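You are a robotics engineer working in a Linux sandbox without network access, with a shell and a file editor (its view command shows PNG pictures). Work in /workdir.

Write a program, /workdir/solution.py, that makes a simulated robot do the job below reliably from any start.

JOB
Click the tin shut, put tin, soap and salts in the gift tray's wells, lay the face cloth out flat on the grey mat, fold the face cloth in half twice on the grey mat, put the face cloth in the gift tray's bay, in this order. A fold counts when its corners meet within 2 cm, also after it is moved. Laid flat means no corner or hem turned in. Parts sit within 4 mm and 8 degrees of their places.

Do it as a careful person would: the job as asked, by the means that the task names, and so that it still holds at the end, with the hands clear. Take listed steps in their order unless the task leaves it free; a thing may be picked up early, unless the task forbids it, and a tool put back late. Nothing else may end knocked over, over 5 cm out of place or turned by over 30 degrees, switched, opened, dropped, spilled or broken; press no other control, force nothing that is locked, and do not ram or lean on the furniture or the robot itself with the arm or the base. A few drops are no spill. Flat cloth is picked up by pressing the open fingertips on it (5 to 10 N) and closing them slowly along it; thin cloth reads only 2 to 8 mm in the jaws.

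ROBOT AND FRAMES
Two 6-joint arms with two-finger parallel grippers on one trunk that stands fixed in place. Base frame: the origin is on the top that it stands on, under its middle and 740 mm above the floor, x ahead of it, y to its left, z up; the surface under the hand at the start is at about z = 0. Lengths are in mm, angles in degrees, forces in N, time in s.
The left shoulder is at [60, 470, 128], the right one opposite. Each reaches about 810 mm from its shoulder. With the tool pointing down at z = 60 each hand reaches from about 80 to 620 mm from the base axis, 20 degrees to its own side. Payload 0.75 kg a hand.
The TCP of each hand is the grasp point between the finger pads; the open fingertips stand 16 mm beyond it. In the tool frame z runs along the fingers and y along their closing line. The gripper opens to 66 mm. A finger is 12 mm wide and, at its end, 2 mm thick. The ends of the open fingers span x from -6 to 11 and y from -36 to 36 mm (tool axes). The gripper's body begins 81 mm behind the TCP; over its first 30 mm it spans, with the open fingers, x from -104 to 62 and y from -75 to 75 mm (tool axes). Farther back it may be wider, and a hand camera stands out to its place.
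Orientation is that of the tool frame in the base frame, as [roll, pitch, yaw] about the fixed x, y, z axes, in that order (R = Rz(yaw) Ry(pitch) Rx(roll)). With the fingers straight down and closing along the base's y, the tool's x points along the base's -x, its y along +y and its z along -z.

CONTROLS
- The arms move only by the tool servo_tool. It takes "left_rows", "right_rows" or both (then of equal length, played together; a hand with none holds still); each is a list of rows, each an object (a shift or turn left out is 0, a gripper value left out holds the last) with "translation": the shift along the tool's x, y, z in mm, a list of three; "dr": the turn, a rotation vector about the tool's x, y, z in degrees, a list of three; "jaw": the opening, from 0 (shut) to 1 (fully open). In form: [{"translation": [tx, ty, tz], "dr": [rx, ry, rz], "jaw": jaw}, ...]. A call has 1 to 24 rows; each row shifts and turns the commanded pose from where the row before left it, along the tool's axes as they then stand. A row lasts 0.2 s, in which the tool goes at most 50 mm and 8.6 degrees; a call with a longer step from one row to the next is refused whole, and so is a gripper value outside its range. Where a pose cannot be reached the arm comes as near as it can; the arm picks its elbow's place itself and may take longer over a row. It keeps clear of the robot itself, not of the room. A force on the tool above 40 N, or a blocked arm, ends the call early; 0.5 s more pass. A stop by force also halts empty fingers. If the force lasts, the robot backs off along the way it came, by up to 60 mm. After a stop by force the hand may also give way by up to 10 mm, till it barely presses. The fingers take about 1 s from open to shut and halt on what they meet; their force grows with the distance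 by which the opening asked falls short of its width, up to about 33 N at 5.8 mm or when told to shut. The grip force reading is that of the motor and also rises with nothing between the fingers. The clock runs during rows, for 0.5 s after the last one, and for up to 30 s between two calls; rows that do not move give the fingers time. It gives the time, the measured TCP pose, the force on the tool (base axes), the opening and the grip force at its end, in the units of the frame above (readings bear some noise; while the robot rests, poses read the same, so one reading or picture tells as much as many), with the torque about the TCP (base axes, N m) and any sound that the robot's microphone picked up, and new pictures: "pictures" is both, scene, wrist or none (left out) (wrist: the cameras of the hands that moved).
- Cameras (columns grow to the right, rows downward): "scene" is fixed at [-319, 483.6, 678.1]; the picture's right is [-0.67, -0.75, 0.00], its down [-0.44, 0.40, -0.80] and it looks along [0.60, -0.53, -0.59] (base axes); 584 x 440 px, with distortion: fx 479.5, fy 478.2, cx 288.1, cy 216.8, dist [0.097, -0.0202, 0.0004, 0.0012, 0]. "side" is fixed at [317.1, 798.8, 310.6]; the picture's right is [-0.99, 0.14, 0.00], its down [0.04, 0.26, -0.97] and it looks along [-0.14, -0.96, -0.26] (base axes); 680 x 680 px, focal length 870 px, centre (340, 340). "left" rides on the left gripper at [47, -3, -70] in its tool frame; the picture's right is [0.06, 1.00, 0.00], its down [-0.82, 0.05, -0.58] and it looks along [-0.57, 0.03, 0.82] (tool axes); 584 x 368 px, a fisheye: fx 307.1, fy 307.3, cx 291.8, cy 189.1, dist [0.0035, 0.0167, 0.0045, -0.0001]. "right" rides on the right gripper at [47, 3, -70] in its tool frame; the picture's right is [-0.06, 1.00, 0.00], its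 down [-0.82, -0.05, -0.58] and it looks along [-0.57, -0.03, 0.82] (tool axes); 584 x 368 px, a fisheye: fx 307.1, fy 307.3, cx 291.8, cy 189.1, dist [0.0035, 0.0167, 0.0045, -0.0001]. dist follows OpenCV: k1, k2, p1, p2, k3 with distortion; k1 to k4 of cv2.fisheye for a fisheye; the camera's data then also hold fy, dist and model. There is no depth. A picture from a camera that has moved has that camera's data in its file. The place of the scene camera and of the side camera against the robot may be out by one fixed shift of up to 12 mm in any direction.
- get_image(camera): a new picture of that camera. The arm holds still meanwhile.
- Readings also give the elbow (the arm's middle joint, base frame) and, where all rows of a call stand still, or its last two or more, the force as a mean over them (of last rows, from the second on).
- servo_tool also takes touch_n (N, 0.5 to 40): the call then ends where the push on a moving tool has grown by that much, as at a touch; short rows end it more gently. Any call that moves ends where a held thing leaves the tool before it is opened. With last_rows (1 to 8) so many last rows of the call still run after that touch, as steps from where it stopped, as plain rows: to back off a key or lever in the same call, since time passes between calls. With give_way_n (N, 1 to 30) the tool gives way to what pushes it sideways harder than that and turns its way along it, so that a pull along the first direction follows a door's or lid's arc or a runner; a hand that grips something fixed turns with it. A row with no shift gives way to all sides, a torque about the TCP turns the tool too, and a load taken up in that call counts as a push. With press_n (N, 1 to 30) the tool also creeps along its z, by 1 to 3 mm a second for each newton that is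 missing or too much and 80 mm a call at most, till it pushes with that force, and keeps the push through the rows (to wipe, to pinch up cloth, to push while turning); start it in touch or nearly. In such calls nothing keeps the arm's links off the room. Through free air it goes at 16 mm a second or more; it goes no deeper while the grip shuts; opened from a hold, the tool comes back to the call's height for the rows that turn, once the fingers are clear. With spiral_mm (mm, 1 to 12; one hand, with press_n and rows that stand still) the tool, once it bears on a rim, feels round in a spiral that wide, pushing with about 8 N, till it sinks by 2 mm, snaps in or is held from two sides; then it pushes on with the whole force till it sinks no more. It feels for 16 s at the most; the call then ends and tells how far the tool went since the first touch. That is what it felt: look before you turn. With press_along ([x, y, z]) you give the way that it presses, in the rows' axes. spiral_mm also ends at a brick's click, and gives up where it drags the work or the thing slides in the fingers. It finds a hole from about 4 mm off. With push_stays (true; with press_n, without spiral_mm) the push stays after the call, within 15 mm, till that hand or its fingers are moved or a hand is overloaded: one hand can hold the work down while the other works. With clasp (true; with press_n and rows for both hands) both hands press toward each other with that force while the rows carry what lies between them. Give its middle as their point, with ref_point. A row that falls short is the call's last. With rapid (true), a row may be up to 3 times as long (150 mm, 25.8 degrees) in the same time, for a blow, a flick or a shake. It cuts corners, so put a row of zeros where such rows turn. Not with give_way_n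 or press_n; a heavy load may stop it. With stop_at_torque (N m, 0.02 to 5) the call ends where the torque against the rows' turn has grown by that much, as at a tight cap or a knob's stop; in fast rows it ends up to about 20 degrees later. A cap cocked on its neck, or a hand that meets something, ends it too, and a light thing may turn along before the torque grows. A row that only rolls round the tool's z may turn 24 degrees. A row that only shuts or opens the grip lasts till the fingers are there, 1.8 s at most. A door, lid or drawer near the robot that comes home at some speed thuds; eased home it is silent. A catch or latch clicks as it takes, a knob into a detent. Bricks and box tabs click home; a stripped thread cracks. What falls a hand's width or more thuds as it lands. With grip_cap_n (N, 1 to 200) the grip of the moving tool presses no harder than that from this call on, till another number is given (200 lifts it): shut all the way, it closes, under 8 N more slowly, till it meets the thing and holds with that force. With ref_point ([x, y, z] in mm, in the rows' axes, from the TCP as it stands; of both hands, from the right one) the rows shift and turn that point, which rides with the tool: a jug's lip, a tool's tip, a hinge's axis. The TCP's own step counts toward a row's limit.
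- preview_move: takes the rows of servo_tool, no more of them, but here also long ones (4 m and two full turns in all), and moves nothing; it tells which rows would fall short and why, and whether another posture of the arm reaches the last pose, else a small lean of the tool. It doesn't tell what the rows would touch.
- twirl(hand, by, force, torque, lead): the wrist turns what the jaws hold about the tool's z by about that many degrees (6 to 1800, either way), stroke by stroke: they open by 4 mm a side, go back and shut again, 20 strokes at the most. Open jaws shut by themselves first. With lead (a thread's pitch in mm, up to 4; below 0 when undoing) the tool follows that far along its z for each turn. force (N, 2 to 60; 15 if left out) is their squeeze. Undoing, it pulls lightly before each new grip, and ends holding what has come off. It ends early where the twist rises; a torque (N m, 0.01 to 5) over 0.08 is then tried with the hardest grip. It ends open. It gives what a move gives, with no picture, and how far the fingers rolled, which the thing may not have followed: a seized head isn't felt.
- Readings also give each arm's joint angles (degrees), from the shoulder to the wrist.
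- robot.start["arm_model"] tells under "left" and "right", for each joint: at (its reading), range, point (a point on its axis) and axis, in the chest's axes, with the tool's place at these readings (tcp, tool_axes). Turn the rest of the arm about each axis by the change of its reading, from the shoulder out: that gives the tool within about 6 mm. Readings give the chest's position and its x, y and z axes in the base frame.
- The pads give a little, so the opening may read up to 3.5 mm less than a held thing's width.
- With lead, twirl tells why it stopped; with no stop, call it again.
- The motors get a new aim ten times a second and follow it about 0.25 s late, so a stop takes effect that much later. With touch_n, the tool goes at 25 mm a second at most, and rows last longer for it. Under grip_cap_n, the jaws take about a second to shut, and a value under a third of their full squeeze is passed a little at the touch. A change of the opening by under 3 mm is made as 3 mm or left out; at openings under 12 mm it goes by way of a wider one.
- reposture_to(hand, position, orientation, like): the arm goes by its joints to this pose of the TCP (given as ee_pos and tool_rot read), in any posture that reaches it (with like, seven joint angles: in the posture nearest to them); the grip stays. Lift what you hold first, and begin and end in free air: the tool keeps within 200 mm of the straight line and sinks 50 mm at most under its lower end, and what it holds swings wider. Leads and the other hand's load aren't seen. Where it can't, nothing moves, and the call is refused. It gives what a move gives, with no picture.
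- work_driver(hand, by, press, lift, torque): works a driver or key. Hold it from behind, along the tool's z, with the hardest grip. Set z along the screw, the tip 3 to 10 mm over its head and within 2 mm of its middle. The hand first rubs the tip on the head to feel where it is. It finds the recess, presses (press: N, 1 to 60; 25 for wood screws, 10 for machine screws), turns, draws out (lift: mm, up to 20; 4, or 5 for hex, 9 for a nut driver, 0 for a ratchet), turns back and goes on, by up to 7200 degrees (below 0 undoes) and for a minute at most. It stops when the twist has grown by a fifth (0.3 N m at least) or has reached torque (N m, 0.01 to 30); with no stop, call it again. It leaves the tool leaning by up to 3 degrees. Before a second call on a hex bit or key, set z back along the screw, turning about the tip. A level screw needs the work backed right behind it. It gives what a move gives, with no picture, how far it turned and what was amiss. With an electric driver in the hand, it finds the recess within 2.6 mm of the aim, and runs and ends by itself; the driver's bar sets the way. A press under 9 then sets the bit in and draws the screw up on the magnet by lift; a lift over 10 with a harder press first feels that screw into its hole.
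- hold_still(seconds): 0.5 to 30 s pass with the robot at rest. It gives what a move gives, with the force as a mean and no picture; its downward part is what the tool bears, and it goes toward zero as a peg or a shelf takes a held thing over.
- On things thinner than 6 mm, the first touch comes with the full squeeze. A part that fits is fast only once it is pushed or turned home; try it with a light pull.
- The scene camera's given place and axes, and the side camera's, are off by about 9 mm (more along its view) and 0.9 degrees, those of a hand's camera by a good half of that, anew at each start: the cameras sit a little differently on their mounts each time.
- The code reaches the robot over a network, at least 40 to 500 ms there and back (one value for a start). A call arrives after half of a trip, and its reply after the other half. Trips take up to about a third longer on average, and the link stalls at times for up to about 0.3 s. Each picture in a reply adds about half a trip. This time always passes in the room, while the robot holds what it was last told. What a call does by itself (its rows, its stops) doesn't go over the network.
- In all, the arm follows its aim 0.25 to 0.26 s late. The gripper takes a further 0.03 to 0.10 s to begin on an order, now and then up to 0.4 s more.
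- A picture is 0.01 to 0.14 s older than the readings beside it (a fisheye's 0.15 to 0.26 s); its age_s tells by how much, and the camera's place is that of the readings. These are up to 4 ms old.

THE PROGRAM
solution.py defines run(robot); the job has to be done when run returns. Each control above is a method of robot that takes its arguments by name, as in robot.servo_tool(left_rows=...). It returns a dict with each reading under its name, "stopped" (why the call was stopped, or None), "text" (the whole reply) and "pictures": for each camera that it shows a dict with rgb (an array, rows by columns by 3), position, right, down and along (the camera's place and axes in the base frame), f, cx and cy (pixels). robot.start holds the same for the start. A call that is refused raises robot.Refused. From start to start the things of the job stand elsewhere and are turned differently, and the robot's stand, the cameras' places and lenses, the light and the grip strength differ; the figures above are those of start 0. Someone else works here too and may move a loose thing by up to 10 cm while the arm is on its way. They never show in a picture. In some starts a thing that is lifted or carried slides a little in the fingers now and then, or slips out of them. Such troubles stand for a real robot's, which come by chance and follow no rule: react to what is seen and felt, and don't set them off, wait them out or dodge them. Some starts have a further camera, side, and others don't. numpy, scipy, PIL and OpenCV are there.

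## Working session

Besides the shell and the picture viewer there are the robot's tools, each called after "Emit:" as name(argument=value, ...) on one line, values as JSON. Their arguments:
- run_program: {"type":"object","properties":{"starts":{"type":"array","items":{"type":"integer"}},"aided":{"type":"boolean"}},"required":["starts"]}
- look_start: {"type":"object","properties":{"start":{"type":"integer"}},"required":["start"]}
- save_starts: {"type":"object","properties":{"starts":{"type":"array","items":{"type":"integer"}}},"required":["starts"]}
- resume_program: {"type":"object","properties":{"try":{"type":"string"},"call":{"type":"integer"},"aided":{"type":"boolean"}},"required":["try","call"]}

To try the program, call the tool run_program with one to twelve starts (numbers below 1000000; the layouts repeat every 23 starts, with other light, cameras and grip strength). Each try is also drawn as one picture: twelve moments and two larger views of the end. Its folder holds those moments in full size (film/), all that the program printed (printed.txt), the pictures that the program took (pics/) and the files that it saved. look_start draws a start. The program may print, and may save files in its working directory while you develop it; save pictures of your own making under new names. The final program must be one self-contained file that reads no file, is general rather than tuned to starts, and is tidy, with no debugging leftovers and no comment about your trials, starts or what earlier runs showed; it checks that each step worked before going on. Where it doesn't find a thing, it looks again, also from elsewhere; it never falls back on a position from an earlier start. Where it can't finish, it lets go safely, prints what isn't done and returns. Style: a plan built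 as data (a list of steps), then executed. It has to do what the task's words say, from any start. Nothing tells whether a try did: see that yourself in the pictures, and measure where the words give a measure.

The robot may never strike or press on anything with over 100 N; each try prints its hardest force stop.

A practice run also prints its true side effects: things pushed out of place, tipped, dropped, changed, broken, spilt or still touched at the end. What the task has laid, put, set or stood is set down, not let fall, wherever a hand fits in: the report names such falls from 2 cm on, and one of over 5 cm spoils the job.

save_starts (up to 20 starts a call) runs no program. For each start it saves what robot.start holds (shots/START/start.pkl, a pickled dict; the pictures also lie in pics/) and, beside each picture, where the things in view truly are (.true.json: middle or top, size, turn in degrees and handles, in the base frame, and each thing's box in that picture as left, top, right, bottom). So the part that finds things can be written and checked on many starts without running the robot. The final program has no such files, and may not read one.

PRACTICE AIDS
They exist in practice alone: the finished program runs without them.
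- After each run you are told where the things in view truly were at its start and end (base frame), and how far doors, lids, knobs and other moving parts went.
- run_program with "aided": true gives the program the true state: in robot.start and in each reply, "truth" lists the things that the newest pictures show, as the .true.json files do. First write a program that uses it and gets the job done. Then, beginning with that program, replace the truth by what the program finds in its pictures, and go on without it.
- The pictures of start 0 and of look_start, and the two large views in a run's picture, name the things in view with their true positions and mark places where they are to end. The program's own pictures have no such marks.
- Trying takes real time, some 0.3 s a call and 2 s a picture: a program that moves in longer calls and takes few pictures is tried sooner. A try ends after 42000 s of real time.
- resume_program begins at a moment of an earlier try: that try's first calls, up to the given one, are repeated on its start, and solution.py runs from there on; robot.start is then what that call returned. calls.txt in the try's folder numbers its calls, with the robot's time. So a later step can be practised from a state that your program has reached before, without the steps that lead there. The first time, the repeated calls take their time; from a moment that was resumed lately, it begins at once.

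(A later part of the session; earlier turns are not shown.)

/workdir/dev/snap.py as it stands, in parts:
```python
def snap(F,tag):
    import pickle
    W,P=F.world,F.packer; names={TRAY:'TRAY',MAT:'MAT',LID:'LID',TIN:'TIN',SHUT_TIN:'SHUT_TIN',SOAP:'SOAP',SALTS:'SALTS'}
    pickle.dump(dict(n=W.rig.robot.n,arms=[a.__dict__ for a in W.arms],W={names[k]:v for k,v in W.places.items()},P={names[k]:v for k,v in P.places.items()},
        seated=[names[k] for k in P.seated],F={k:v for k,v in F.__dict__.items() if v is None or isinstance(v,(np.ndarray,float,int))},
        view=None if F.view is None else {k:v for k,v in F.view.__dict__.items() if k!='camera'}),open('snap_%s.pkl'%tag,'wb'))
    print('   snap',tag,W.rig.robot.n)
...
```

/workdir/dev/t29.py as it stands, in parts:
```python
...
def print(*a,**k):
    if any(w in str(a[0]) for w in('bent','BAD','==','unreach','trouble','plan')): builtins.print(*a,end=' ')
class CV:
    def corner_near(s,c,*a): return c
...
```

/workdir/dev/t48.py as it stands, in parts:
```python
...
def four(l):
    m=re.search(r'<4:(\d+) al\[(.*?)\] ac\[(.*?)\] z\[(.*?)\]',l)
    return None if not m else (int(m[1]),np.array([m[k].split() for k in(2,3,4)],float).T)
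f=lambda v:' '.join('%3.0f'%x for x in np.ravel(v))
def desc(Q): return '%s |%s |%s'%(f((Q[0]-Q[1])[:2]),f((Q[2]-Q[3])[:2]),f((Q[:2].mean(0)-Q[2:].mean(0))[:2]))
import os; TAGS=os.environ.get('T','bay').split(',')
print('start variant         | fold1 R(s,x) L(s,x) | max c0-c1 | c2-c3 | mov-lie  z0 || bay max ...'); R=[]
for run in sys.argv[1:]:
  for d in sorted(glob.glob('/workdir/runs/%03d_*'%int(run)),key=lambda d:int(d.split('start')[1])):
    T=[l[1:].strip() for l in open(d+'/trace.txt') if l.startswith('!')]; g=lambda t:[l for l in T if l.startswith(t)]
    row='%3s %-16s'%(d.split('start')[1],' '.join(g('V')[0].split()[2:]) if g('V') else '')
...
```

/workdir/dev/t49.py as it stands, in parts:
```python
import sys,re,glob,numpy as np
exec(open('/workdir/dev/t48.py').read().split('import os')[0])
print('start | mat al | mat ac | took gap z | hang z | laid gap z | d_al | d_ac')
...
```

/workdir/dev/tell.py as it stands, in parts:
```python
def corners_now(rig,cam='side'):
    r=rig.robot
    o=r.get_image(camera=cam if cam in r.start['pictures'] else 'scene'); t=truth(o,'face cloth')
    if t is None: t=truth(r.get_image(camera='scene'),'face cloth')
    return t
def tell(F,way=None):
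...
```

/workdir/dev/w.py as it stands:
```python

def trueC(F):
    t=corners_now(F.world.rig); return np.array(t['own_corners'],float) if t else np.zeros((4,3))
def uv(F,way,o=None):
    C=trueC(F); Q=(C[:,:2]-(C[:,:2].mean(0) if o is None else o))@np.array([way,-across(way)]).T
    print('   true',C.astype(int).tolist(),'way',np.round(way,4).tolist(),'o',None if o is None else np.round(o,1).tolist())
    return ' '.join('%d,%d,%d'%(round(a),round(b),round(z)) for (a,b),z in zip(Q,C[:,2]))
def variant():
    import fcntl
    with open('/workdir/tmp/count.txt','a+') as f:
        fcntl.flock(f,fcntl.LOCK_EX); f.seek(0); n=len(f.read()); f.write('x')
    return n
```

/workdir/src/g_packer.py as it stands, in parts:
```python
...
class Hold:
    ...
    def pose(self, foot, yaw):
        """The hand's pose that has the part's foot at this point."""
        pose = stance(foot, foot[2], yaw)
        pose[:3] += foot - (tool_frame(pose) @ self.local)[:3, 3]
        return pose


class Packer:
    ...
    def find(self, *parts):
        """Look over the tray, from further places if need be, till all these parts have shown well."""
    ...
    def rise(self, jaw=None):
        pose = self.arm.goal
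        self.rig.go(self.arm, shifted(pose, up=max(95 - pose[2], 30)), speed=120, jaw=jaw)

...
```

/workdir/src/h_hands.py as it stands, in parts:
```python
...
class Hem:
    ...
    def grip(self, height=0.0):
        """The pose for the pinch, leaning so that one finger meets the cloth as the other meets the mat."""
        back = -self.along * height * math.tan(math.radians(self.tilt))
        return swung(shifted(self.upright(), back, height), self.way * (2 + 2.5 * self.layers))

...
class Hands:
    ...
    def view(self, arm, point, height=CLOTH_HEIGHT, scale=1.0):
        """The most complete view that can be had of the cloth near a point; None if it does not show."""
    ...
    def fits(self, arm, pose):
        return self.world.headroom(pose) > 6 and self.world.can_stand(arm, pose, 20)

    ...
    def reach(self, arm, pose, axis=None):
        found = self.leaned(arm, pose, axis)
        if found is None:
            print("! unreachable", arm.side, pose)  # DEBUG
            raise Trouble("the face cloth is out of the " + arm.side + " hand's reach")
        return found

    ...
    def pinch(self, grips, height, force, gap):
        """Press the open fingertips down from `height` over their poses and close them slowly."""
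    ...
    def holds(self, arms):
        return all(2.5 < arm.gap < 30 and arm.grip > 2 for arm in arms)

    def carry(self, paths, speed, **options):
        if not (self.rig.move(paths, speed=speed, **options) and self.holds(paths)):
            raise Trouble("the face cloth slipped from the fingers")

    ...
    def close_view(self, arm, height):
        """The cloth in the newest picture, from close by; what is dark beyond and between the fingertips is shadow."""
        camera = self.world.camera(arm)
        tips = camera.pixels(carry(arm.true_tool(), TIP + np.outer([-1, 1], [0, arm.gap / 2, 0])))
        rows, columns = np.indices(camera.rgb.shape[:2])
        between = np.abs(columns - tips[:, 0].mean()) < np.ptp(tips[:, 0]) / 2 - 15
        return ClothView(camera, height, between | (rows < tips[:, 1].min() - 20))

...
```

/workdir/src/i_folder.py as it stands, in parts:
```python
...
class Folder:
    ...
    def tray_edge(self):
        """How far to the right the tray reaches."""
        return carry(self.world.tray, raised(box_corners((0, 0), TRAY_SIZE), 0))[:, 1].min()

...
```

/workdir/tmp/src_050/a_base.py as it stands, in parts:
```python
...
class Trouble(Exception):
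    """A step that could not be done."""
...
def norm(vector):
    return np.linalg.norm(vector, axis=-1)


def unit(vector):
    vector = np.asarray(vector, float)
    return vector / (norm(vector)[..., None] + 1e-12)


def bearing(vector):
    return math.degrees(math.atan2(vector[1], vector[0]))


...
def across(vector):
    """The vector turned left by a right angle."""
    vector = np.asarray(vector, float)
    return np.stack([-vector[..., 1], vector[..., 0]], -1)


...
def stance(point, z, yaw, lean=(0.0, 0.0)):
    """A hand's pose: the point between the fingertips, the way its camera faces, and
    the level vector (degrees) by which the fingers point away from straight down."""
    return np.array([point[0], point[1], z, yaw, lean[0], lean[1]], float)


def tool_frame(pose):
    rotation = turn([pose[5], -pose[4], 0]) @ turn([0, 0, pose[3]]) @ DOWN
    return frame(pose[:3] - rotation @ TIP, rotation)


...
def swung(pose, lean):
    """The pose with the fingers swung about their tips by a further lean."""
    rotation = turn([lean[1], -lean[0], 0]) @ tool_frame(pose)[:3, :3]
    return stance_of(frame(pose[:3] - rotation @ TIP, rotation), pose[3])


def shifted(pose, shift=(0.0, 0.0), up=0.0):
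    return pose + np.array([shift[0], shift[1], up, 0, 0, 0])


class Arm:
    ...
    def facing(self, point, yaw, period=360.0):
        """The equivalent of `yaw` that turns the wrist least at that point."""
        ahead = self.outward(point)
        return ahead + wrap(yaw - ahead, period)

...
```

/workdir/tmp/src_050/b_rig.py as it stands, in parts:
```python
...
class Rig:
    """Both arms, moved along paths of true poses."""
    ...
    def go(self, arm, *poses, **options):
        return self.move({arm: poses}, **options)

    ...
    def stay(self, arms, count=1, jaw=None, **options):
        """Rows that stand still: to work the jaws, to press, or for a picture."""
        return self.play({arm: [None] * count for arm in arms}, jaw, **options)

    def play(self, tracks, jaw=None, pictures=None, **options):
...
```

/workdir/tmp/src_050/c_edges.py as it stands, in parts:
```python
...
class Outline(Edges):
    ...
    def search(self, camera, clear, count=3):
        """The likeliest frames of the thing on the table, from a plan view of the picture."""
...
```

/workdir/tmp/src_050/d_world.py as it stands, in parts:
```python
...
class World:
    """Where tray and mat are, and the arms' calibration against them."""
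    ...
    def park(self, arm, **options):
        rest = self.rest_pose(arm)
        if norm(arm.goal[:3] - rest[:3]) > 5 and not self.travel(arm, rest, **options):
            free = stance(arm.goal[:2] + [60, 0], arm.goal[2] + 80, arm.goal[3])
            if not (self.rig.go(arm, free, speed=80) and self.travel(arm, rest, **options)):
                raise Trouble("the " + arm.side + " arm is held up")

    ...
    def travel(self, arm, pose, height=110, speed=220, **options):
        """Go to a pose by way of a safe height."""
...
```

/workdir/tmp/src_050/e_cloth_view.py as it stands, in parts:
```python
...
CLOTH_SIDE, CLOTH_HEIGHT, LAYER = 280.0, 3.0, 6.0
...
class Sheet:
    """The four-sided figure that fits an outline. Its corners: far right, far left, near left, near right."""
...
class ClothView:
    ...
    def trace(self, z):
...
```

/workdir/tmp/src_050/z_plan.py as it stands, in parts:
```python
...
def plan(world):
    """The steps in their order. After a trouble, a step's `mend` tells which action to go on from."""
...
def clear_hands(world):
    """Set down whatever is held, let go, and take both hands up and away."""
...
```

View /workdir/tmp/m1.png

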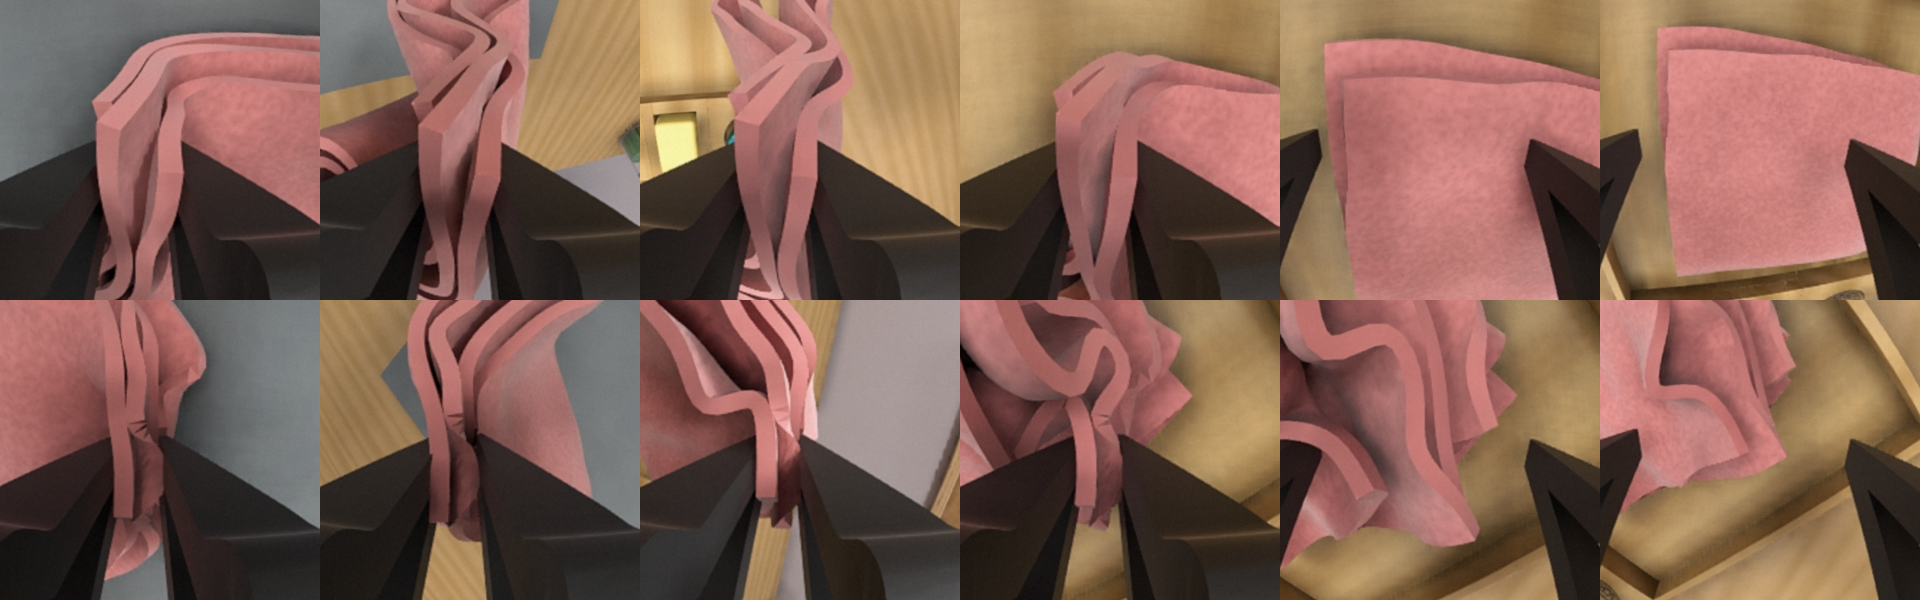

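```bash
cd /workdir
cat > dev/e26.py <<'E'

def op(F,name,kind='d',inset=31,depth=52,swing=13,force=6,gap=66,hang=0,low=0,pin=0,endz=13):
    hands,arm,W=F.hands,F.left,F.world; rig=hands.rig
    sq=Sheet(F.view.outline); C=trueC(F); K=np.roll(sq.corners,2-int(norm(sq.corners-C[:,:2].mean(0)).argmin()),0)
    way=unit(K[2]-K[3]+K[1]-K[0]); i,j,k={'d':(2,3,1),'b':(2,1,3),'f':(1,0,2)}[kind]; nl=K[i]; legs=unit(K[[j,k]]-nl)
    along=legs[0]; inward=across(along)*np.sign(across(along)@legs[1]); g=nl+along*inset+inward*(depth-gap/2); grip=None
    for tilt,flip in product(sorted(range(-28,29,4),key=abs),(0,180)):
        p=swung(stance(g,0,arm.facing(g,bearing(along)+flip),along*tilt),inward*swing)
        if grip is None and hands.fits(arm,p) and hands.fits(arm,shifted(p,up=60)): grip=p
    if grip is None: raise Trouble('no grip')
    W.park(F.right); W.travel(arm,shifted(grip,up=60),jaw=gap,rest=2,pictures='wrist')
    seen=hands.close_view(arm,2.5*LAYER).corner_near(nl,legs*70); mid=sq.middle-grip[:2]-inward*15
    print('!  op',name,grip.round(),None if seen is None else (seen-nl).round(1),tell(F,way))
    if seen is not None: grip=shifted(grip,seen-nl)
    d=inward if inset>50 else unit(legs.sum(0)); k=(100 if inset>50 else 146)/165
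    if pin:
        for up in (23,14): rig.go(arm,shifted(grip,up=up),speed=70,rest=0)
        rig.play({arm:[None]*7+[shifted(grip,inward*pin*s,14) for s in (.2,.4,.6,.8,1,1)]},press_n=force,press_along=unit(-tool_frame(grip)[2,:3]).tolist(),jaw=gap*np.r_[np.ones(7),.8,.6,.4,.2,0,0])
        if not hands.holds([arm]): raise Trouble('not caught')
    else: hands.pinch({arm:grip},14,force,gap)
    rig.robot.get_image(camera='left'); print('!  took',arm.gap,(arm.pose()-grip)[:3].round(),tell(F,way))
    goal=np.array([228 if kind!='f' else 215,min(-105,F.tray_edge()-95)]); end=shifted(grip,goal-mid-grip[:2],endz)
    if low:
        here=np.r_[arm.pose()[:2],grip[2:]]; back=shifted(here,-d*25)
        path=[hands.reach(arm,p) for p in (shifted(here,up=25),shifted(here,up=low),shifted(back,up=low),shifted(back,up=endz))]; hands.carry({arm:path},70)
    else:
        up=[hands.reach(arm,shifted(grip,d*r*k,z*k)) for r,z in ((3,45),(25,110),(70,180),(90,240))]
        path=[hands.reach(arm,swung(shifted(end,d*r*k,z*k),-inward*hang*s)) for r,z,s in ((150,230,1),(150,165,1),(135,130,1),(90,85,0.7),(45,40,0.35),(16,10,0.2),(0,0,0.15))]
        hands.carry({arm:up+path},90)
    print('!  laid',arm.gap,tell(F,way))
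    rig.stay([arm],5,jaw=gap); hands.rise([arm]); rig.robot.get_image(camera='left'); r=tell(F,way); print('!  free',r)
    F.find(np.array(corners_now(rig)['centre'][:2],float),3*LAYER,0.65)
    return r.startswith('<4') and int(r[3:].split()[0])<45
OPS=[('base',{}),('low',dict(low=40)),('swing22',dict(swing=22)),('force12',dict(force=12)),('pin',dict(pin=26)),('force3',dict(force=3)),('far',dict(kind='f',inset=60,depth=52,hang=0)),('inset42',dict(inset=42)),('inset21',dict(inset=21))]
def run(robot):
    W=World(Rig(robot)); steps=plan(W); n=variant(); F=steps[6].action.__self__; print('! V',n)
    try:
        for k in (0,5,6,7,8):
            if k>6: snap(F,str(k))
            steps[k].action()
        snap(F,'9')
        for m in range(5):
            name,v=OPS[(n+m*2)%len(OPS)]
            if not op(F,name,**v): break
    except Trouble as e: print('! trouble',e)
    clear_hands(W)
ECHO=0
E
cat > dev/t51.py <<'E'
import sys,re,glob,numpy as np
exec(open('/workdir/dev/t48.py').read().split('import os')[0])
R=[]
for run in sys.argv[1:]:
  for d in sorted(glob.glob('/workdir/runs/%03d_*'%int(run)),key=lambda d:int(d.split('start')[1])):
    T=[l[1:].strip() for l in open(d+'/trace.txt') if l.startswith('!')]; m=0
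    for i,l in enumerate(T):
        if l.startswith('op '):
            m+=1; name=l.split()[1]
            try: a,tk,la,b=(four(x) for x in T[i:i+4]); D=b[1]-a[1]
            except Exception: R.append((name,99,'%-8s %3s/%d %s'%(name,d.split('start')[1],m,[x[:40] for x in T[i+1:i+4]]))); continue
            ch=np.linalg.norm(D[:,None,:2]-D[None,:,:2],axis=-1).max()
            R.append((name,ch,'%-8s %3s/%d %2d>%2d ch%3.0f |ac%s|%4s%s%s|dal%s|dac%s|z%s'%(name,d.split('start')[1],m,a[0],b[0],ch,f(a[1][:,1]),T[i+1].split()[1],re.search(r'\[.*?\]',T[i+1])[0].replace('.',''),f(tk[1][:,2]),f(D[:,0]),f(D[:,1]),f(b[1][:,2]))))
for r in sorted(R,key=lambda r:r[0]): print(r[2])
for n in sorted({r[0] for r in R}): c=[r[1] for r in R if r[0]==n]; print(n,len(c),'median %.0f'%np.median(c),np.sort(c).round())
E
: > tmp/count.txt; dev/build.sh dev/tell.py dev/w.py dev/snap.py src/z_plan.py dev/e26.py
```

```text
(no output)
```

Emit:
run_program(starts=[138,140,141,142,144,145,147,148,149,150,151,154], aided=true)

```text
start 138: the program ran to its end; ended at 368 s after 141 calls; force stops 0; side effects: none; picture: runs/064_start138/film.png
truly, at the start (base frame, mm): scrub tin middle [314.0, 137.0, 23.0], turned 147.0 degrees; soap bar middle [282.0, 269.0, 20.0], turned 139.0 degrees; bath salt tube middle [228.0, 189.0, 37.0], turned 147.0 degrees; tin lid middle [364.0, 220.0, 12.0], turned 147.0 degrees; face cloth middle [283.0, -546.0, 22.0], its own corners [[252.0, -615.0, 6.0], [335.0, -558.0, 3.0], [316.0, -409.0, 3.0], [188.0, -594.0, 5.0]], 33% lying open; grey mat top [185.0, -160.0, 0.0], turned 90.0 degrees; gift tray's bay top [300.0, 209.0, 6.0], turned 147.0 degrees; gift tray middle [278.0, 174.0, 12.0], turned 147.0 degrees; cotton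 bud pot middle [675.0, -430.0, 48.0], turned -75.0 degrees
truly, at the end (base frame, mm): scrub tin middle [314.0, 137.0, 23.0], turned 147.0 degrees; soap bar middle [282.0, 269.0, 20.0], turned 139.0 degrees; bath salt tube middle [228.0, 189.0, 37.0], turned 147.0 degrees; tin lid middle [364.0, 220.0, 12.0], turned 147.0 degrees; face cloth middle [213.0, -114.0, 13.0], its own corners [[191.0, -24.0, 21.0], [209.0, -17.0, 13.0], [205.0, -27.0, 8.0], [202.0, -31.0, 3.0]], 27% lying open; grey mat top [185.0, -160.0, 0.0], turned 90.0 degrees; gift tray's bay top [300.0, 209.0, 6.0], turned 147.0 degrees; gift tray middle [278.0, 174.0, 12.0], turned 147.0 degrees; cotton bud pot middle [675.0, -430.0, 48.0], turned -75.0 degrees
wall 1260 s |

start 140: the program ran to its end; ended at 317 s after 135 calls; force stops 0; side effects: none; picture: runs/064_start140/film.png
truly, at the start (base frame, mm): scrub tin middle [237.0, 245.0, 23.0], turned 31.0 degrees; soap bar middle [369.0, 215.0, 20.0], turned 23.0 degrees; bath salt tube middle [321.0, 298.0, 37.0], turned 31.0 degrees; tin lid middle [289.0, 163.0, 12.0], turned 31.0 degrees; face cloth middle [350.0, -418.0, 20.0], its own corners [[304.0, -480.0, 3.0], [399.0, -447.0, 3.0], [419.0, -292.0, 3.0], [246.0, -448.0, 4.0]], 35% lying open; grey mat top [185.0, -110.0, 0.0], turned 90.0 degrees; gift tray's bay top [307.0, 225.0, 6.0], turned 31.0 degrees; gift tray middle [286.0, 260.0, 12.0], turned 31.0 degrees
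truly, at the end (base frame, mm): scrub tin middle [237.0, 245.0, 23.0], turned 31.0 degrees; soap bar middle [369.0, 215.0, 20.0], turned 23.0 degrees; bath salt tube middle [321.0, 298.0, 37.0], turned 31.0 degrees; tin lid middle [289.0, 163.0, 12.0], turned 31.0 degrees; face cloth middle [232.0, -109.0, 19.0], its own corners [[218.0, -47.0, 10.0], [175.0, -37.0, 17.0], [183.0, -45.0, 7.0], [169.0, -59.0, 23.0]], 24% lying open; grey mat top [185.0, -110.0, 0.0], turned 90.0 degrees; gift tray's bay top [307.0, 225.0, 6.0], turned 31.0 degrees; gift tray middle [286.0, 260.0, 12.0], turned 31.0 degrees; cotton bud pot middle [675.0, -380.0, 48.0], turned -75.0 degrees; jar candle middle [665.0, -500.0, 45.0], turned -100.0 degrees
wall 1017 s |

start 141: the program ran to its end; ended at 515 s after 200 calls; force stops 0; side effects: none; picture: runs/064_start141/film.png
truly, at the start (base frame, mm): scrub tin middle [267.0, 243.0, 23.0], turned -96.0 degrees; soap bar middle [164.0, 155.0, 20.0], turned -104.0 degrees; bath salt tube middle [259.0, 143.0, 37.0], turned -96.0 degrees; tin lid middle [170.0, 250.0, 12.0], turned -96.0 degrees; face cloth middle [283.0, -552.0, 21.0], its own corners [[271.0, -627.0, 5.0], [336.0, -551.0, 3.0], [284.0, -411.0, 3.0], [194.0, -623.0, 4.0]], 34% lying open; grey mat top [185.0, -210.0, 0.0], turned 90.0 degrees; gift tray's bay top [209.0, 198.0, 6.0], turned -96.0 degrees; gift tray middle [250.0, 194.0, 12.0], turned -96.0 degrees; cotton bud pot middle [675.0, -480.0, 48.0], turned -75.0 degrees; jar candle middle [665.0, -600.0, 45.0], turned -100.0 degrees
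truly, at the end (base frame, mm): scrub tin middle [267.0, 243.0, 23.0], turned -96.0 degrees; soap bar middle [164.0, 155.0, 20.0], turned -104.0 degrees; bath salt tube middle [259.0, 143.0, 37.0], turned -96.0 degrees; tin lid middle [170.0, 250.0, 12.0], turned -96.0 degrees; face cloth middle [215.0, -108.0, 15.0], its own corners [[244.0, -22.0, 17.0], [251.0, -22.0, 3.0], [260.0, -33.0, 4.0], [248.0, -35.0, 3.0]], 26% lying open; grey mat top [185.0, -210.0, 0.0], turned 90.0 degrees; gift tray's bay top [209.0, 198.0, 6.0], turned -96.0 degrees; gift tray middle [250.0, 194.0, 12.0], turned -96.0 degrees
wall 1889 s |

start 142: the program ran to its end; ended at 354 s after 133 calls; force stops 0; side effects: none; picture: runs/064_start142/film.png
truly, at the start (base frame, mm): scrub tin middle [204.0, 263.0, 23.0], turned -86.0 degrees; soap bar middle [118.0, 158.0, 20.0], turned -94.0 degrees; bath salt tube middle [213.0, 163.0, 37.0], turned -86.0 degrees; tin lid middle [108.0, 254.0, 12.0], turned -86.0 degrees; face cloth middle [310.0, -505.0, 20.0], its own corners [[286.0, -575.0, 4.0], [364.0, -515.0, 3.0], [335.0, -363.0, 3.0], [205.0, -560.0, 4.0]], 35% lying open; grey mat top [185.0, -210.0, 0.0], turned 90.0 degrees; gift tray's bay top [155.0, 209.0, 6.0], turned -86.0 degrees; gift tray middle [196.0, 212.0, 12.0], turned -86.0 degrees; cotton bud pot middle [675.0, -480.0, 48.0], turned -75.0 degrees; jar candle middle [665.0, -600.0, 45.0], turned -100.0 degrees
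truly, at the end (base frame, mm): scrub tin middle [204.0, 263.0, 23.0], turned -86.0 degrees; soap bar middle [118.0, 158.0, 20.0], turned -94.0 degrees; bath salt tube middle [213.0, 163.0, 37.0], turned -86.0 degrees; tin lid middle [108.0, 254.0, 12.0], turned -86.0 degrees; face cloth middle [205.0, -96.0, 16.0], its own corners [[136.0, -28.0, 13.0], [138.0, -20.0, 4.0], [165.0, -10.0, 3.0], [195.0, -62.0, 3.0]], 26% lying open; grey mat top [185.0, -210.0, 0.0], turned 90.0 degrees; gift tray's bay top [155.0, 209.0, 6.0], turned -86.0 degrees; gift tray middle [196.0, 212.0, 12.0], turned -86.0 degrees; cotton bud pot middle [675.0, -480.0, 48.0], turned -75.0 degrees
wall 1063 s |

start 144: the program ran to its end; ended at 602 s after 231 calls; force stops 0; side effects: none; picture: runs/064_start144/film.png
truly, at the start (base frame, mm): scrub tin middle [285.0, 184.0, 23.0], turned -173.0 degrees; soap bar middle [176.0, 264.0, 20.0], turned 179.0 degrees; bath salt tube middle [186.0, 169.0, 37.0], turned -173.0 degrees; tin lid middle [270.0, 280.0, 12.0], turned -173.0 degrees; face cloth middle [277.0, -406.0, 22.0], its own corners [[248.0, -476.0, 6.0], [328.0, -418.0, 3.0], [301.0, -267.0, 3.0], [179.0, -457.0, 4.0]], 33% lying open; grey mat top [185.0, -110.0, 0.0], turned 90.0 degrees; gift tray's bay top [229.0, 230.0, 6.0], turned -173.0 degrees; gift tray middle [234.0, 189.0, 12.0], turned -173.0 degrees; cotton bud pot middle [675.0, -380.0, 48.0], turned -75.0 degrees
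truly, at the end (base frame, mm): scrub tin middle [285.0, 184.0, 23.0], turned -173.0 degrees; soap bar middle [176.0, 264.0, 20.0], turned 179.0 degrees; bath salt tube middle [186.0, 169.0, 37.0], turned -173.0 degrees; tin lid middle [270.0, 280.0, 12.0], turned -173.0 degrees; face cloth middle [234.0, -112.0, 15.0], its own corners [[228.0, -16.0, 9.0], [232.0, -13.0, 3.0], [254.0, -28.0, 3.0], [259.0, -55.0, 3.0]], 26% lying open; grey mat top [185.0, -110.0, 0.0], turned 90.0 degrees; gift tray's bay top [229.0, 230.0, 6.0], turned -173.0 degrees; gift tray middle [234.0, 189.0, 12.0], turned -173.0 degrees; cotton bud pot middle [675.0, -380.0, 48.0], turned -75.0 degrees; jar candle middle [665.0, -500.0, 45.0], turned -100.0 degrees
wall 2065 s |

start 145: the program ran to its end; ended at 402 s after 178 calls; force stops 0; side effects: none; picture: runs/064_start145/film.png
truly, at the start (base frame, mm): scrub tin middle [304.0, 177.0, 23.0], turned -175.0 degrees; soap bar middle [198.0, 263.0, 20.0], turned 177.0 degrees; bath salt tube middle [204.0, 167.0, 37.0], turned -175.0 degrees; tin lid middle [294.0, 274.0, 12.0], turned -175.0 degrees; face cloth middle [316.0, -575.0, 21.0], its own corners [[284.0, -648.0, 5.0], [366.0, -592.0, 3.0], [358.0, -439.0, 3.0], [211.0, -613.0, 5.0]], 34% lying open; grey mat top [185.0, -210.0, 0.0], turned 90.0 degrees; gift tray's bay top [250.0, 226.0, 6.0], turned -175.0 degrees; gift tray middle [253.0, 185.0, 12.0], turned -175.0 degrees; cotton bud pot middle [675.0, -480.0, 48.0], turned -75.0 degrees
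truly, at the end (base frame, mm): scrub tin middle [304.0, 177.0, 23.0], turned -175.0 degrees; soap bar middle [198.0, 263.0, 20.0], turned 177.0 degrees; bath salt tube middle [204.0, 167.0, 37.0], turned -175.0 degrees; tin lid middle [294.0, 274.0, 12.0], turned -175.0 degrees; face cloth middle [231.0, -114.0, 14.0], its own corners [[206.0, -22.0, 15.0], [210.0, -13.0, 3.0], [227.0, -29.0, 6.0], [222.0, -42.0, 3.0]], 27% lying open; grey mat top [185.0, -210.0, 0.0], turned 90.0 degrees; gift tray's bay top [250.0, 226.0, 6.0], turned -175.0 degrees; gift tray middle [253.0, 185.0, 12.0], turned -175.0 degrees; cotton bud pot middle [675.0, -480.0, 48.0], turned -75.0 degrees
wall 1486 s |

start 147: the program ran to its end; ended at 540 s after 212 calls; force stops 0; side effects: none; picture: runs/064_start147/film.png
truly, at the start (base frame, mm): scrub tin middle [299.0, 244.0, 23.0], turned -136.0 degrees; soap bar middle [163.0, 243.0, 20.0], turned -144.0 degrees; bath salt tube middle [229.0, 173.0, 37.0], turned -136.0 degrees; tin lid middle [230.0, 312.0, 12.0], turned -136.0 degrees; face cloth middle [305.0, -537.0, 21.0], its own corners [[285.0, -610.0, 7.0], [361.0, -547.0, 3.0], [327.0, -397.0, 3.0], [213.0, -598.0, 4.0]], 34% lying open; grey mat top [185.0, -210.0, 0.0], turned 90.0 degrees; gift tray's bay top [226.0, 247.0, 6.0], turned -136.0 degrees; gift tray middle [255.0, 218.0, 12.0], turned -136.0 degrees; cotton bud pot middle [675.0, -480.0, 48.0], turned -75.0 degrees
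truly, at the end (base frame, mm): scrub tin middle [299.0, 244.0, 23.0], turned -136.0 degrees; soap bar middle [163.0, 243.0, 20.0], turned -144.0 degrees; bath salt tube middle [229.0, 173.0, 37.0], turned -136.0 degrees; tin lid middle [230.0, 312.0, 12.0], turned -136.0 degrees; face cloth middle [219.0, -107.0, 16.0], its own corners [[225.0, -16.0, 29.0], [228.0, -12.0, 14.0], [229.0, -21.0, 8.0], [229.0, -32.0, 7.0]], 25% lying open; grey mat top [185.0, -210.0, 0.0], turned 90.0 degrees; gift tray's bay top [226.0, 247.0, 6.0], turned -136.0 degrees; gift tray middle [255.0, 218.0, 12.0], turned -136.0 degrees; cotton bud pot middle [675.0, -480.0, 48.0], turned -75.0 degrees
wall 1941 s |

start 148: the program ran to its end; ended at 461 s after 205 calls; force stops 1, the hardest at 44 N; side effects: none; picture: runs/064_start148/film.png
truly, at the start (base frame, mm): scrub tin middle [221.0, 225.0, 23.0], turned -9.0 degrees; soap bar middle [304.0, 118.0, 20.0], turned -17.0 degrees; bath salt tube middle [321.0, 212.0, 37.0], turned -9.0 degrees; tin lid middle [209.0, 129.0, 12.0], turned -9.0 degrees; face cloth middle [302.0, -391.0, 21.0], its own corners [[282.0, -464.0, 8.0], [356.0, -397.0, 3.0], [315.0, -250.0, 3.0], [216.0, -455.0, 5.0]], 33% lying open; grey mat top [185.0, -110.0, 0.0], turned 90.0 degrees; gift tray's bay top [263.0, 165.0, 6.0], turned -9.0 degrees; gift tray middle [269.0, 206.0, 12.0], turned -9.0 degrees; cotton bud pot middle [675.0, -380.0, 48.0], turned -75.0 degrees
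truly, at the end (base frame, mm): scrub tin middle [221.0, 225.0, 23.0], turned -9.0 degrees; soap bar middle [304.0, 118.0, 20.0], turned -17.0 degrees; bath salt tube middle [321.0, 212.0, 37.0], turned -9.0 degrees; tin lid middle [209.0, 129.0, 12.0], turned -9.0 degrees; face cloth middle [214.0, -110.0, 15.0], its own corners [[215.0, -15.0, 27.0], [218.0, -17.0, 10.0], [235.0, -25.0, 9.0], [225.0, -35.0, 8.0]], 25% lying open; grey mat top [185.0, -110.0, 0.0], turned 90.0 degrees; gift tray's bay top [263.0, 165.0, 6.0], turned -9.0 degrees; gift tray middle [269.0, 206.0, 12.0], turned -9.0 degrees; cotton bud pot middle [675.0, -380.0, 48.0], turned -75.0 degrees; jar candle middle [665.0, -500.0, 45.0], turned -100.0 degrees
wall 1675 s |

start 149: the program ran to its end; ended at 443 s after 170 calls; force stops 0; side effects: none; picture: runs/064_start149/film.png
truly, at the start (base frame, mm): scrub tin middle [231.0, 211.0, 23.0], turned -39.0 degrees; soap bar middle [249.0, 76.0, 20.0], turned -47.0 degrees; bath salt tube middle [311.0, 150.0, 37.0], turned -39.0 degrees; tin lid middle [172.0, 134.0, 12.0], turned -39.0 degrees; face cloth middle [285.0, -480.0, 23.0], its own corners [[284.0, -554.0, 6.0], [335.0, -471.0, 3.0], [251.0, -342.0, 3.0], [225.0, -564.0, 4.0]], 31% lying open; grey mat top [185.0, -210.0, 0.0], turned 90.0 degrees; gift tray's bay top [237.0, 138.0, 6.0], turned -39.0 degrees; gift tray middle [263.0, 170.0, 12.0], turned -39.0 degrees
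truly, at the end (base frame, mm): scrub tin middle [231.0, 211.0, 23.0], turned -39.0 degrees; soap bar middle [249.0, 76.0, 20.0], turned -47.0 degrees; bath salt tube middle [311.0, 150.0, 37.0], turned -39.0 degrees; tin lid middle [172.0, 134.0, 12.0], turned -39.0 degrees; face cloth middle [212.0, -119.0, 14.0], its own corners [[162.0, -41.0, 5.0], [177.0, -25.0, 3.0], [199.0, -30.0, 3.0], [148.0, -72.0, 6.0]], 28% lying open; grey mat top [185.0, -210.0, 0.0], turned 90.0 degrees; gift tray's bay top [237.0, 138.0, 6.0], turned -39.0 degrees; gift tray middle [263.0, 170.0, 12.0], turned -39.0 degrees
wall 1460 s |

start 150: the program ran to its end; ended at 404 s after 156 calls; force stops 0; side effects: none; picture: runs/064_start150/film.png
truly, at the start (base frame, mm): scrub tin middle [222.0, 262.0, 23.0], turned -75.0 degrees; soap bar middle [156.0, 144.0, 20.0], turned -83.0 degrees; bath salt tube middle [249.0, 166.0, 37.0], turned -75.0 degrees; tin lid middle [129.0, 236.0, 12.0], turned -75.0 degrees; face cloth middle [309.0, -542.0, 23.0], its own corners [[299.0, -616.0, 5.0], [359.0, -537.0, 3.0], [291.0, -402.0, 3.0], [231.0, -619.0, 4.0]], 32% lying open; grey mat top [185.0, -210.0, 0.0], turned 90.0 degrees; gift tray's bay top [183.0, 201.0, 6.0], turned -75.0 degrees; gift tray middle [223.0, 211.0, 12.0], turned -75.0 degrees
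truly, at the end (base frame, mm): scrub tin middle [222.0, 262.0, 23.0], turned -75.0 degrees; soap bar middle [156.0, 144.0, 20.0], turned -83.0 degrees; bath salt tube middle [249.0, 166.0, 37.0], turned -75.0 degrees; tin lid middle [129.0, 236.0, 12.0], turned -75.0 degrees; face cloth middle [229.0, -112.0, 13.0], its own corners [[204.0, -22.0, 20.0], [224.0, -13.0, 17.0], [230.0, -26.0, 10.0], [225.0, -26.0, 3.0]], 28% lying open; grey mat top [185.0, -210.0, 0.0], turned 90.0 degrees; gift tray's bay top [183.0, 201.0, 6.0], turned -75.0 degrees; gift tray middle [223.0, 211.0, 12.0], turned -75.0 degrees; cotton bud pot middle [675.0, -480.0, 48.0], turned -75.0 degrees
wall 1400 s |

start 151: the program ran to its end; ended at 602 s after 241 calls; force stops 0; side effects: none; picture: runs/064_start151/film.png
truly, at the start (base frame, mm): scrub tin middle [195.0, 180.0, 23.0], turned 39.0 degrees; soap bar middle [330.0, 170.0, 20.0], turned 31.0 degrees; bath salt tube middle [271.0, 246.0, 37.0], turned 39.0 degrees; tin lid middle [258.0, 107.0, 12.0], turned 39.0 degrees; face cloth middle [306.0, -483.0, 23.0], its own corners [[293.0, -555.0, 7.0], [358.0, -481.0, 3.0], [296.0, -343.0, 3.0], [228.0, -554.0, 4.0]], 32% lying open; grey mat top [185.0, -210.0, 0.0], turned 90.0 degrees; gift tray's bay top [267.0, 171.0, 6.0], turned 39.0 degrees; gift tray middle [241.0, 203.0, 12.0], turned 39.0 degrees; cotton bud pot middle [675.0, -480.0, 48.0], turned -75.0 degrees; jar candle middle [665.0, -600.0, 45.0], turned -100.0 degrees
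truly, at the end (base frame, mm): scrub tin middle [195.0, 180.0, 23.0], turned 39.0 degrees; soap bar middle [330.0, 170.0, 20.0], turned 31.0 degrees; bath salt tube middle [271.0, 246.0, 37.0], turned 39.0 degrees; tin lid middle [258.0, 107.0, 12.0], turned 39.0 degrees; face cloth middle [228.0, -108.0, 15.0], its own corners [[196.0, -21.0, 12.0], [197.0, -20.0, 3.0], [221.0, -22.0, 9.0], [215.0, -30.0, 4.0]], 26% lying open; grey mat top [185.0, -210.0, 0.0], turned 90.0 degrees; gift tray's bay top [267.0, 171.0, 6.0], turned 39.0 degrees; gift tray middle [241.0, 203.0, 12.0], turned 39.0 degrees; cotton bud pot middle [675.0, -480.0, 48.0], turned -75.0 degrees
wall 1898 s |

start 154: the program ran to its end; ended at 368 s after 143 calls; force stops 0; side effects: none; picture: runs/064_start154/film.png
truly, at the start (base frame, mm): scrub tin middle [281.0, 268.0, 23.0], turned -102.0 degrees; soap bar middle [169.0, 190.0, 20.0], turned -110.0 degrees; bath salt tube middle [263.0, 169.0, 37.0], turned -102.0 degrees; tin lid middle [185.0, 285.0, 12.0], turned -102.0 degrees; face cloth middle [328.0, -442.0, 23.0], its own corners [[316.0, -513.0, 3.0], [379.0, -440.0, 3.0], [316.0, -302.0, 3.0], [243.0, -512.0, 4.0]], 32% lying open; grey mat top [185.0, -110.0, 0.0], turned 90.0 degrees; gift tray's bay top [219.0, 229.0, 6.0], turned -102.0 degrees; gift tray middle [259.0, 221.0, 12.0], turned -102.0 degrees
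truly, at the end (base frame, mm): scrub tin middle [281.0, 268.0, 23.0], turned -102.0 degrees; soap bar middle [169.0, 190.0, 20.0], turned -110.0 degrees; bath salt tube middle [263.0, 169.0, 37.0], turned -102.0 degrees; tin lid middle [185.0, 285.0, 12.0], turned -102.0 degrees; face cloth middle [216.0, -103.0, 16.0], its own corners [[188.0, -16.0, 35.0], [200.0, -10.0, 20.0], [197.0, -17.0, 14.0], [194.0, -27.0, 9.0]], 26% lying open; grey mat top [185.0, -110.0, 0.0], turned 90.0 degrees; gift tray's bay top [219.0, 229.0, 6.0], turned -102.0 degrees; gift tray middle [259.0, 221.0, 12.0], turned -102.0 degrees; cotton bud pot middle [675.0, -380.0, 48.0], turned -75.0 degrees
wall 1211 s |
```

```bash
cd /workdir; T=none python3 dev/t48.py 64; python3 dev/t51.py 64
```

```text
start variant         | fold1 R(s,x) L(s,x) | max c0-c1 | c2-c3 | mov-lie  z0 || bay max ...
138                 |  3  -1  -2  -9 || 18: -16  -6 | -2   8 |  4   2 z21 trouble no grip
140                 |251  82 275  15 || 59:  -8  49 | 35   9 |  6  27 z16
141                 |  9   6   5 -14 || 18: -16   9 |  7  13 | -2   7 z27
142                 | 13   3   6 -21 || 23:  -7  -2 |  7  20 | -3 -10 z22
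144                 | 13   7  11 -14 || 17: -13   4 | 10  11 | -4  -2 z23
145                 |  6   5   2 -10 || 15: -15   2 |  3   9 |  1   2 z21 trouble no grip
147                 |  5  -1  -1 -11 || 17: -17   0 |  0   9 | -0   2 z23
148                 | 13   7   9 -17 || 19:  -7   3 | 11  15 | -5  -3 z24
149                 |  5  -1   0 -12 || 18: -15  -4 |  2  11 | -4  -4 z21
150                 |  1  -1  -2  -8 || 19: -19  -4 | -2   7 | -2   0 z23 trouble no grip
151                 | 11  10   6 -16 || 18:  -5   5 |  6  15 |-10  -3 z22
154                 |  7   1   2 -11 || 15: -15  -1 |  2  11 | -2   1 z21 trouble no grip
base     141/5 19>19 ch  8 |ac -8  -6   8   6|12.6[ 4 -2 10] 22  17  19   3|dal  5  -1  -2  -1|dac -1   2   2  -2|z 17   3   4   3
base     145/2 22>27 ch 11 |ac -5  -4   7   2|11.3[ 8 -1 10] 50  27  25   8|dal  5   0   1  -6|dac  1   0   0  -2|z 20   3   4   3
base     148/5 25>22 ch  8 |ac-12  -7  11   8|11.0[ 7 -3 11] 49  17  19  18|dal  5   1  -3  -3|dac  1  -1   0   0|z 27  10   9   8
base     149/3 31>66 ch 63 |ac-15  -4  12   7| 9.2[10 -2 10] 21  14  13   7|dal 12  13  15 -39|dac  6   4  11 -21|z  5   3   3   6
base     150/1 19>15 ch 18 |ac -2   2   3  -4| 9.8[ 7 -2 12] 50  47  30  16|dal  6   0  -1  -7|dac -6  -2   3   7|z 20  16   8   3
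base     151/1 18>22 ch 10 |ac  0  -5  10  -5|11.3[11 -5 10] 49  19  31   5|dal  3   1  -1  -2|dac -5  -1   3   4|z 22  12   9   6
far      142/1 23>71 ch 70 |ac -6  -4  15  -5|10.8[ -7 -15   8] 24  11   9   5|dal  6   8  15 -29|dac-17 -17  -9  42|z 13   4   3   3
far      147/2 14>14 ch  4 |ac -5  -4   1   8|11.2[-4 -9 12] 24  14   8   3|dal  1   0   2  -2|dac  0   1   0  -1|z 21  14   8   3
far      151/4 31>22 ch 16 |ac-14 -12  14  12|12.5[-10  -9  14] 14   3   9   3|dal  4   5  -1  -8|dac  4   5  -3  -5|z 15   3   8   3
force12  140/1 59>50 ch 20 |ac 38 -11 -10 -17|15.1[13 -6 12]  8  18  15  26|dal  2   2 -12   7|dac -6  -1   7   1|z 10  17   7  23
force12  141/2 16>17 ch  7 |ac -1  -1   4  -2|12.2[ 10 -11   9] 50  46  31   8|dal  3  -1   3  -3|dac -3  -1   4   0|z 25  14   9   3
force12  144/3 17>17 ch  8 |ac -4  -6   6   4|14.3[12 -5  7] 51  33  33   5|dal  1  -3  -1   4|dac -3  -1   2   2|z 21   9   8   3
force12  147/5 19>20 ch  7 |ac -8  -5   4  10|11.0[ 13 -14  10] 34  14  14  12|dal  2   1  -1  -3|dac  3  -1  -3  -1|z 29  14   8   7
force12  148/2 19>17 ch 10 |ac -1  -4  10  -4|12.9[ 9 -5  8] 49  30  34  18|dal  3   1  -1  -2|dac -3  -2  -2   6|z 38  22  19  15
force3   141/3 17>17 ch 10 |ac -2  -4   7  -1|14.1[ 6 -0 11] 52  27  29  10|dal  3   1  -3   0|dac -5   0   1   5|z 23   6   7   3
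force3   144/4 17>19 ch  8 |ac -6  -7   7   6|12.2[ 7 -1  9] 52  18  31   7|dal  4  -1  -2  -1|dac -3  -1   3   1|z 18   3   8   3
force3   148/3 17>20 ch  9 |ac -4  -6   8   2|12.9[10 -0 10] 57  36  39  23|dal -1  -1  -1   2|dac -1   0   4  -4|z 25  16  11  11
force3   149/1 18>25 ch 16 |ac -5   1   8  -3| 9.0[ 9 -2 12] 52  43  26  24|dal -4   0   2   3|dac -4  -7   0   9|z 47  19  11   3
inset21  144/1 17>18 ch 18 |ac  1  -3   6  -5|10.1[ 9 -6  7] 48  40  29  17|dal  5   2  -2  -4|dac -6  -4   1  10|z 29  15  11   7
inset21  147/3 14>19 ch 10 |ac -5  -3   1   7| 9.5[ 9 -1 11] 48  43  13   5|dal  6   2  -4  -4|dac -1   2   0   0|z 23   9   4   3
inset21  151/5 22>25 ch  7 |ac-10  -7  10   7|12.1[ 7 -0 10] 29  12  20  17|dal  2   0  -2   1|dac -1  -4   3   2|z 12   3   9   4
inset42  141/4 17>19 ch  5 |ac -6  -5   7   5|12.9[ 6 -3 10] 40  18  19   8|dal  2   0   0  -2|dac -3  -1   2   0|z 15   6   5   3
inset42  144/5 19>50 ch 35 |ac -9  -8   9   7|10.8[ 8 -3  9] 34  19  21  11|dal  5   6   0 -13|dac-10  -9   0  20|z  9   3   3   3
inset42  145/1 15>22 ch 18 |ac  2   0   4  -5|10.9[ 4 -2 10] 51  43  28  12|dal  6   4  -1  -8|dac -7  -1   3   5|z 18   6   5   3
inset42  148/4 20>25 ch 16 |ac -5  -6  12  -1|11.0[11 -2 10] 52  26  30  21|dal  5   3  -4  -4|dac -7   0   1   6|z 22   6  11   7
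inset42  149/2 32>31 ch  8 |ac-16  -4  11   9|12.1[12 -0 10] 33  27  17   5|dal  3   1  -4  -1|dac -2   1   1  -1|z 11   7   8   3
low      141/1 18>16 ch 17 |ac  7  -1   3 -10|10.0[ 7 -1 12] 37  37  24  18|dal  1   1  -2   0|dac-10   2   2   7|z 28  16  10   3
low      144/2 18>17 ch  7 |ac -4  -8   5   7|10.5[10 -2  8] 51  33  30   7|dal  1   2  -2  -3|dac  0   2   1  -3|z 30  18  12   8
low      147/4 19>19 ch  6 |ac -7  -4   2   9|11.9[ 8 -1 11] 52  21  14   9|dal  1  -2   3  -2|dac -1  -1   2   0|z 19   8   5   3
low      148/1 19>19 ch  3 |ac  0  -3  10  -6|11.8[11 -7  8] 45  44  30  11|dal  1   1   0   0|dac -2  -1   1   1|z 24  14  11   8
pin      138/2 17>19 ch 10 |ac -6   2   4   0| 8.8[ 24 -12  12] 52  40  26  20|dal  3  -1   2  -4|dac -5   3   0   2|z 21  13   8   3
pin      145/4 32>31 ch 13 |ac -8  -6   8   6| 8.6[ 23 -16  10] 49  11  20  17|dal -2  -1  -3   6|dac -3  -5   3   6|z 15   3   6   3
pin      147/1 17>14 ch 22 |ac  1   1   3  -6| 8.8[ 16 -10  10] 49  42  27  19|dal  5   0  -1  -3|dac -8  -3  -2  13|z 21  13   7   3
pin      150/3 23>26 ch  8 |ac-11   1   8   3| 8.6[ 22 -12  10] 48  34  18   3|dal  2  -3  -1   1|dac -5  -1   2   2|z 20  17  10   3
pin      151/3 24>31 ch 12 |ac -9  -7  10   6| 9.4[22 -8 11] 42  21  23  16|dal  1   1  -4   2|dac -6  -5   4   6|z 16   3   9   3
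pin      154/2 25>18 ch 14 |ac -4   3   7  -5|12.5[ 21 -14  12] 51  37  25  13|dal  0  -1  -3   5|dac -3   0  -5   7|z 35  20  14   9
swing22  138/1 18>17 ch 10 |ac -2   4   3  -5| 8.8[ 3 -3 10] 33  22  16  16|dal  3  -1  -1  -1|dac -5   1   0   4|z 23  16  10   4
swing22  145/3 27>32 ch  7 |ac -4  -5   7   1| 9.4[ 6 -2  8] 38   8  14  11|dal  1   1   1  -3|dac -3   0   1   3|z 24   3   7   9
swing22  150/2 15>23 ch 10 |ac -7  -2   6   4| 9.2[ 4 -2 10] 43  35  19  16|dal -1   3  -1   0|dac -5   4   2  -2|z 19  17   9   4
swing22  151/2 22>24 ch 11 |ac -5  -6  12  -1| 9.0[10 -1 11] 43  22  17  18|dal  1   0   0   0|dac -4  -1  -2   7|z 23   8   8   3
swing22  154/1 15>25 ch 21 |ac  0   1   5  -6|10.1[ 3 -2  9] 33  19  10  11|dal  9   2   0 -12|dac -4   4   3  -3|z 23  11   6   3
base 6 median 11 [ 8.  8. 10. 11. 18. 63.]
far 3 median 16 [ 4. 16. 70.]
force12 5 median 8 [ 7.  7.  8. 10. 20.]
force3 4 median 9 [ 8.  9. 10. 16.]
inset21 3 median 10 [ 7. 10. 18.]
inset42 5 median 16 [ 5.  8. 16. 18. 35.]
low 4 median 6 [ 3.  6.  7. 17.]
pin 6 median 13 [ 8. 10. 12. 13. 14. 22.]
swing22 5 median 10 [ 7. 10. 10. 11. 21.]
```

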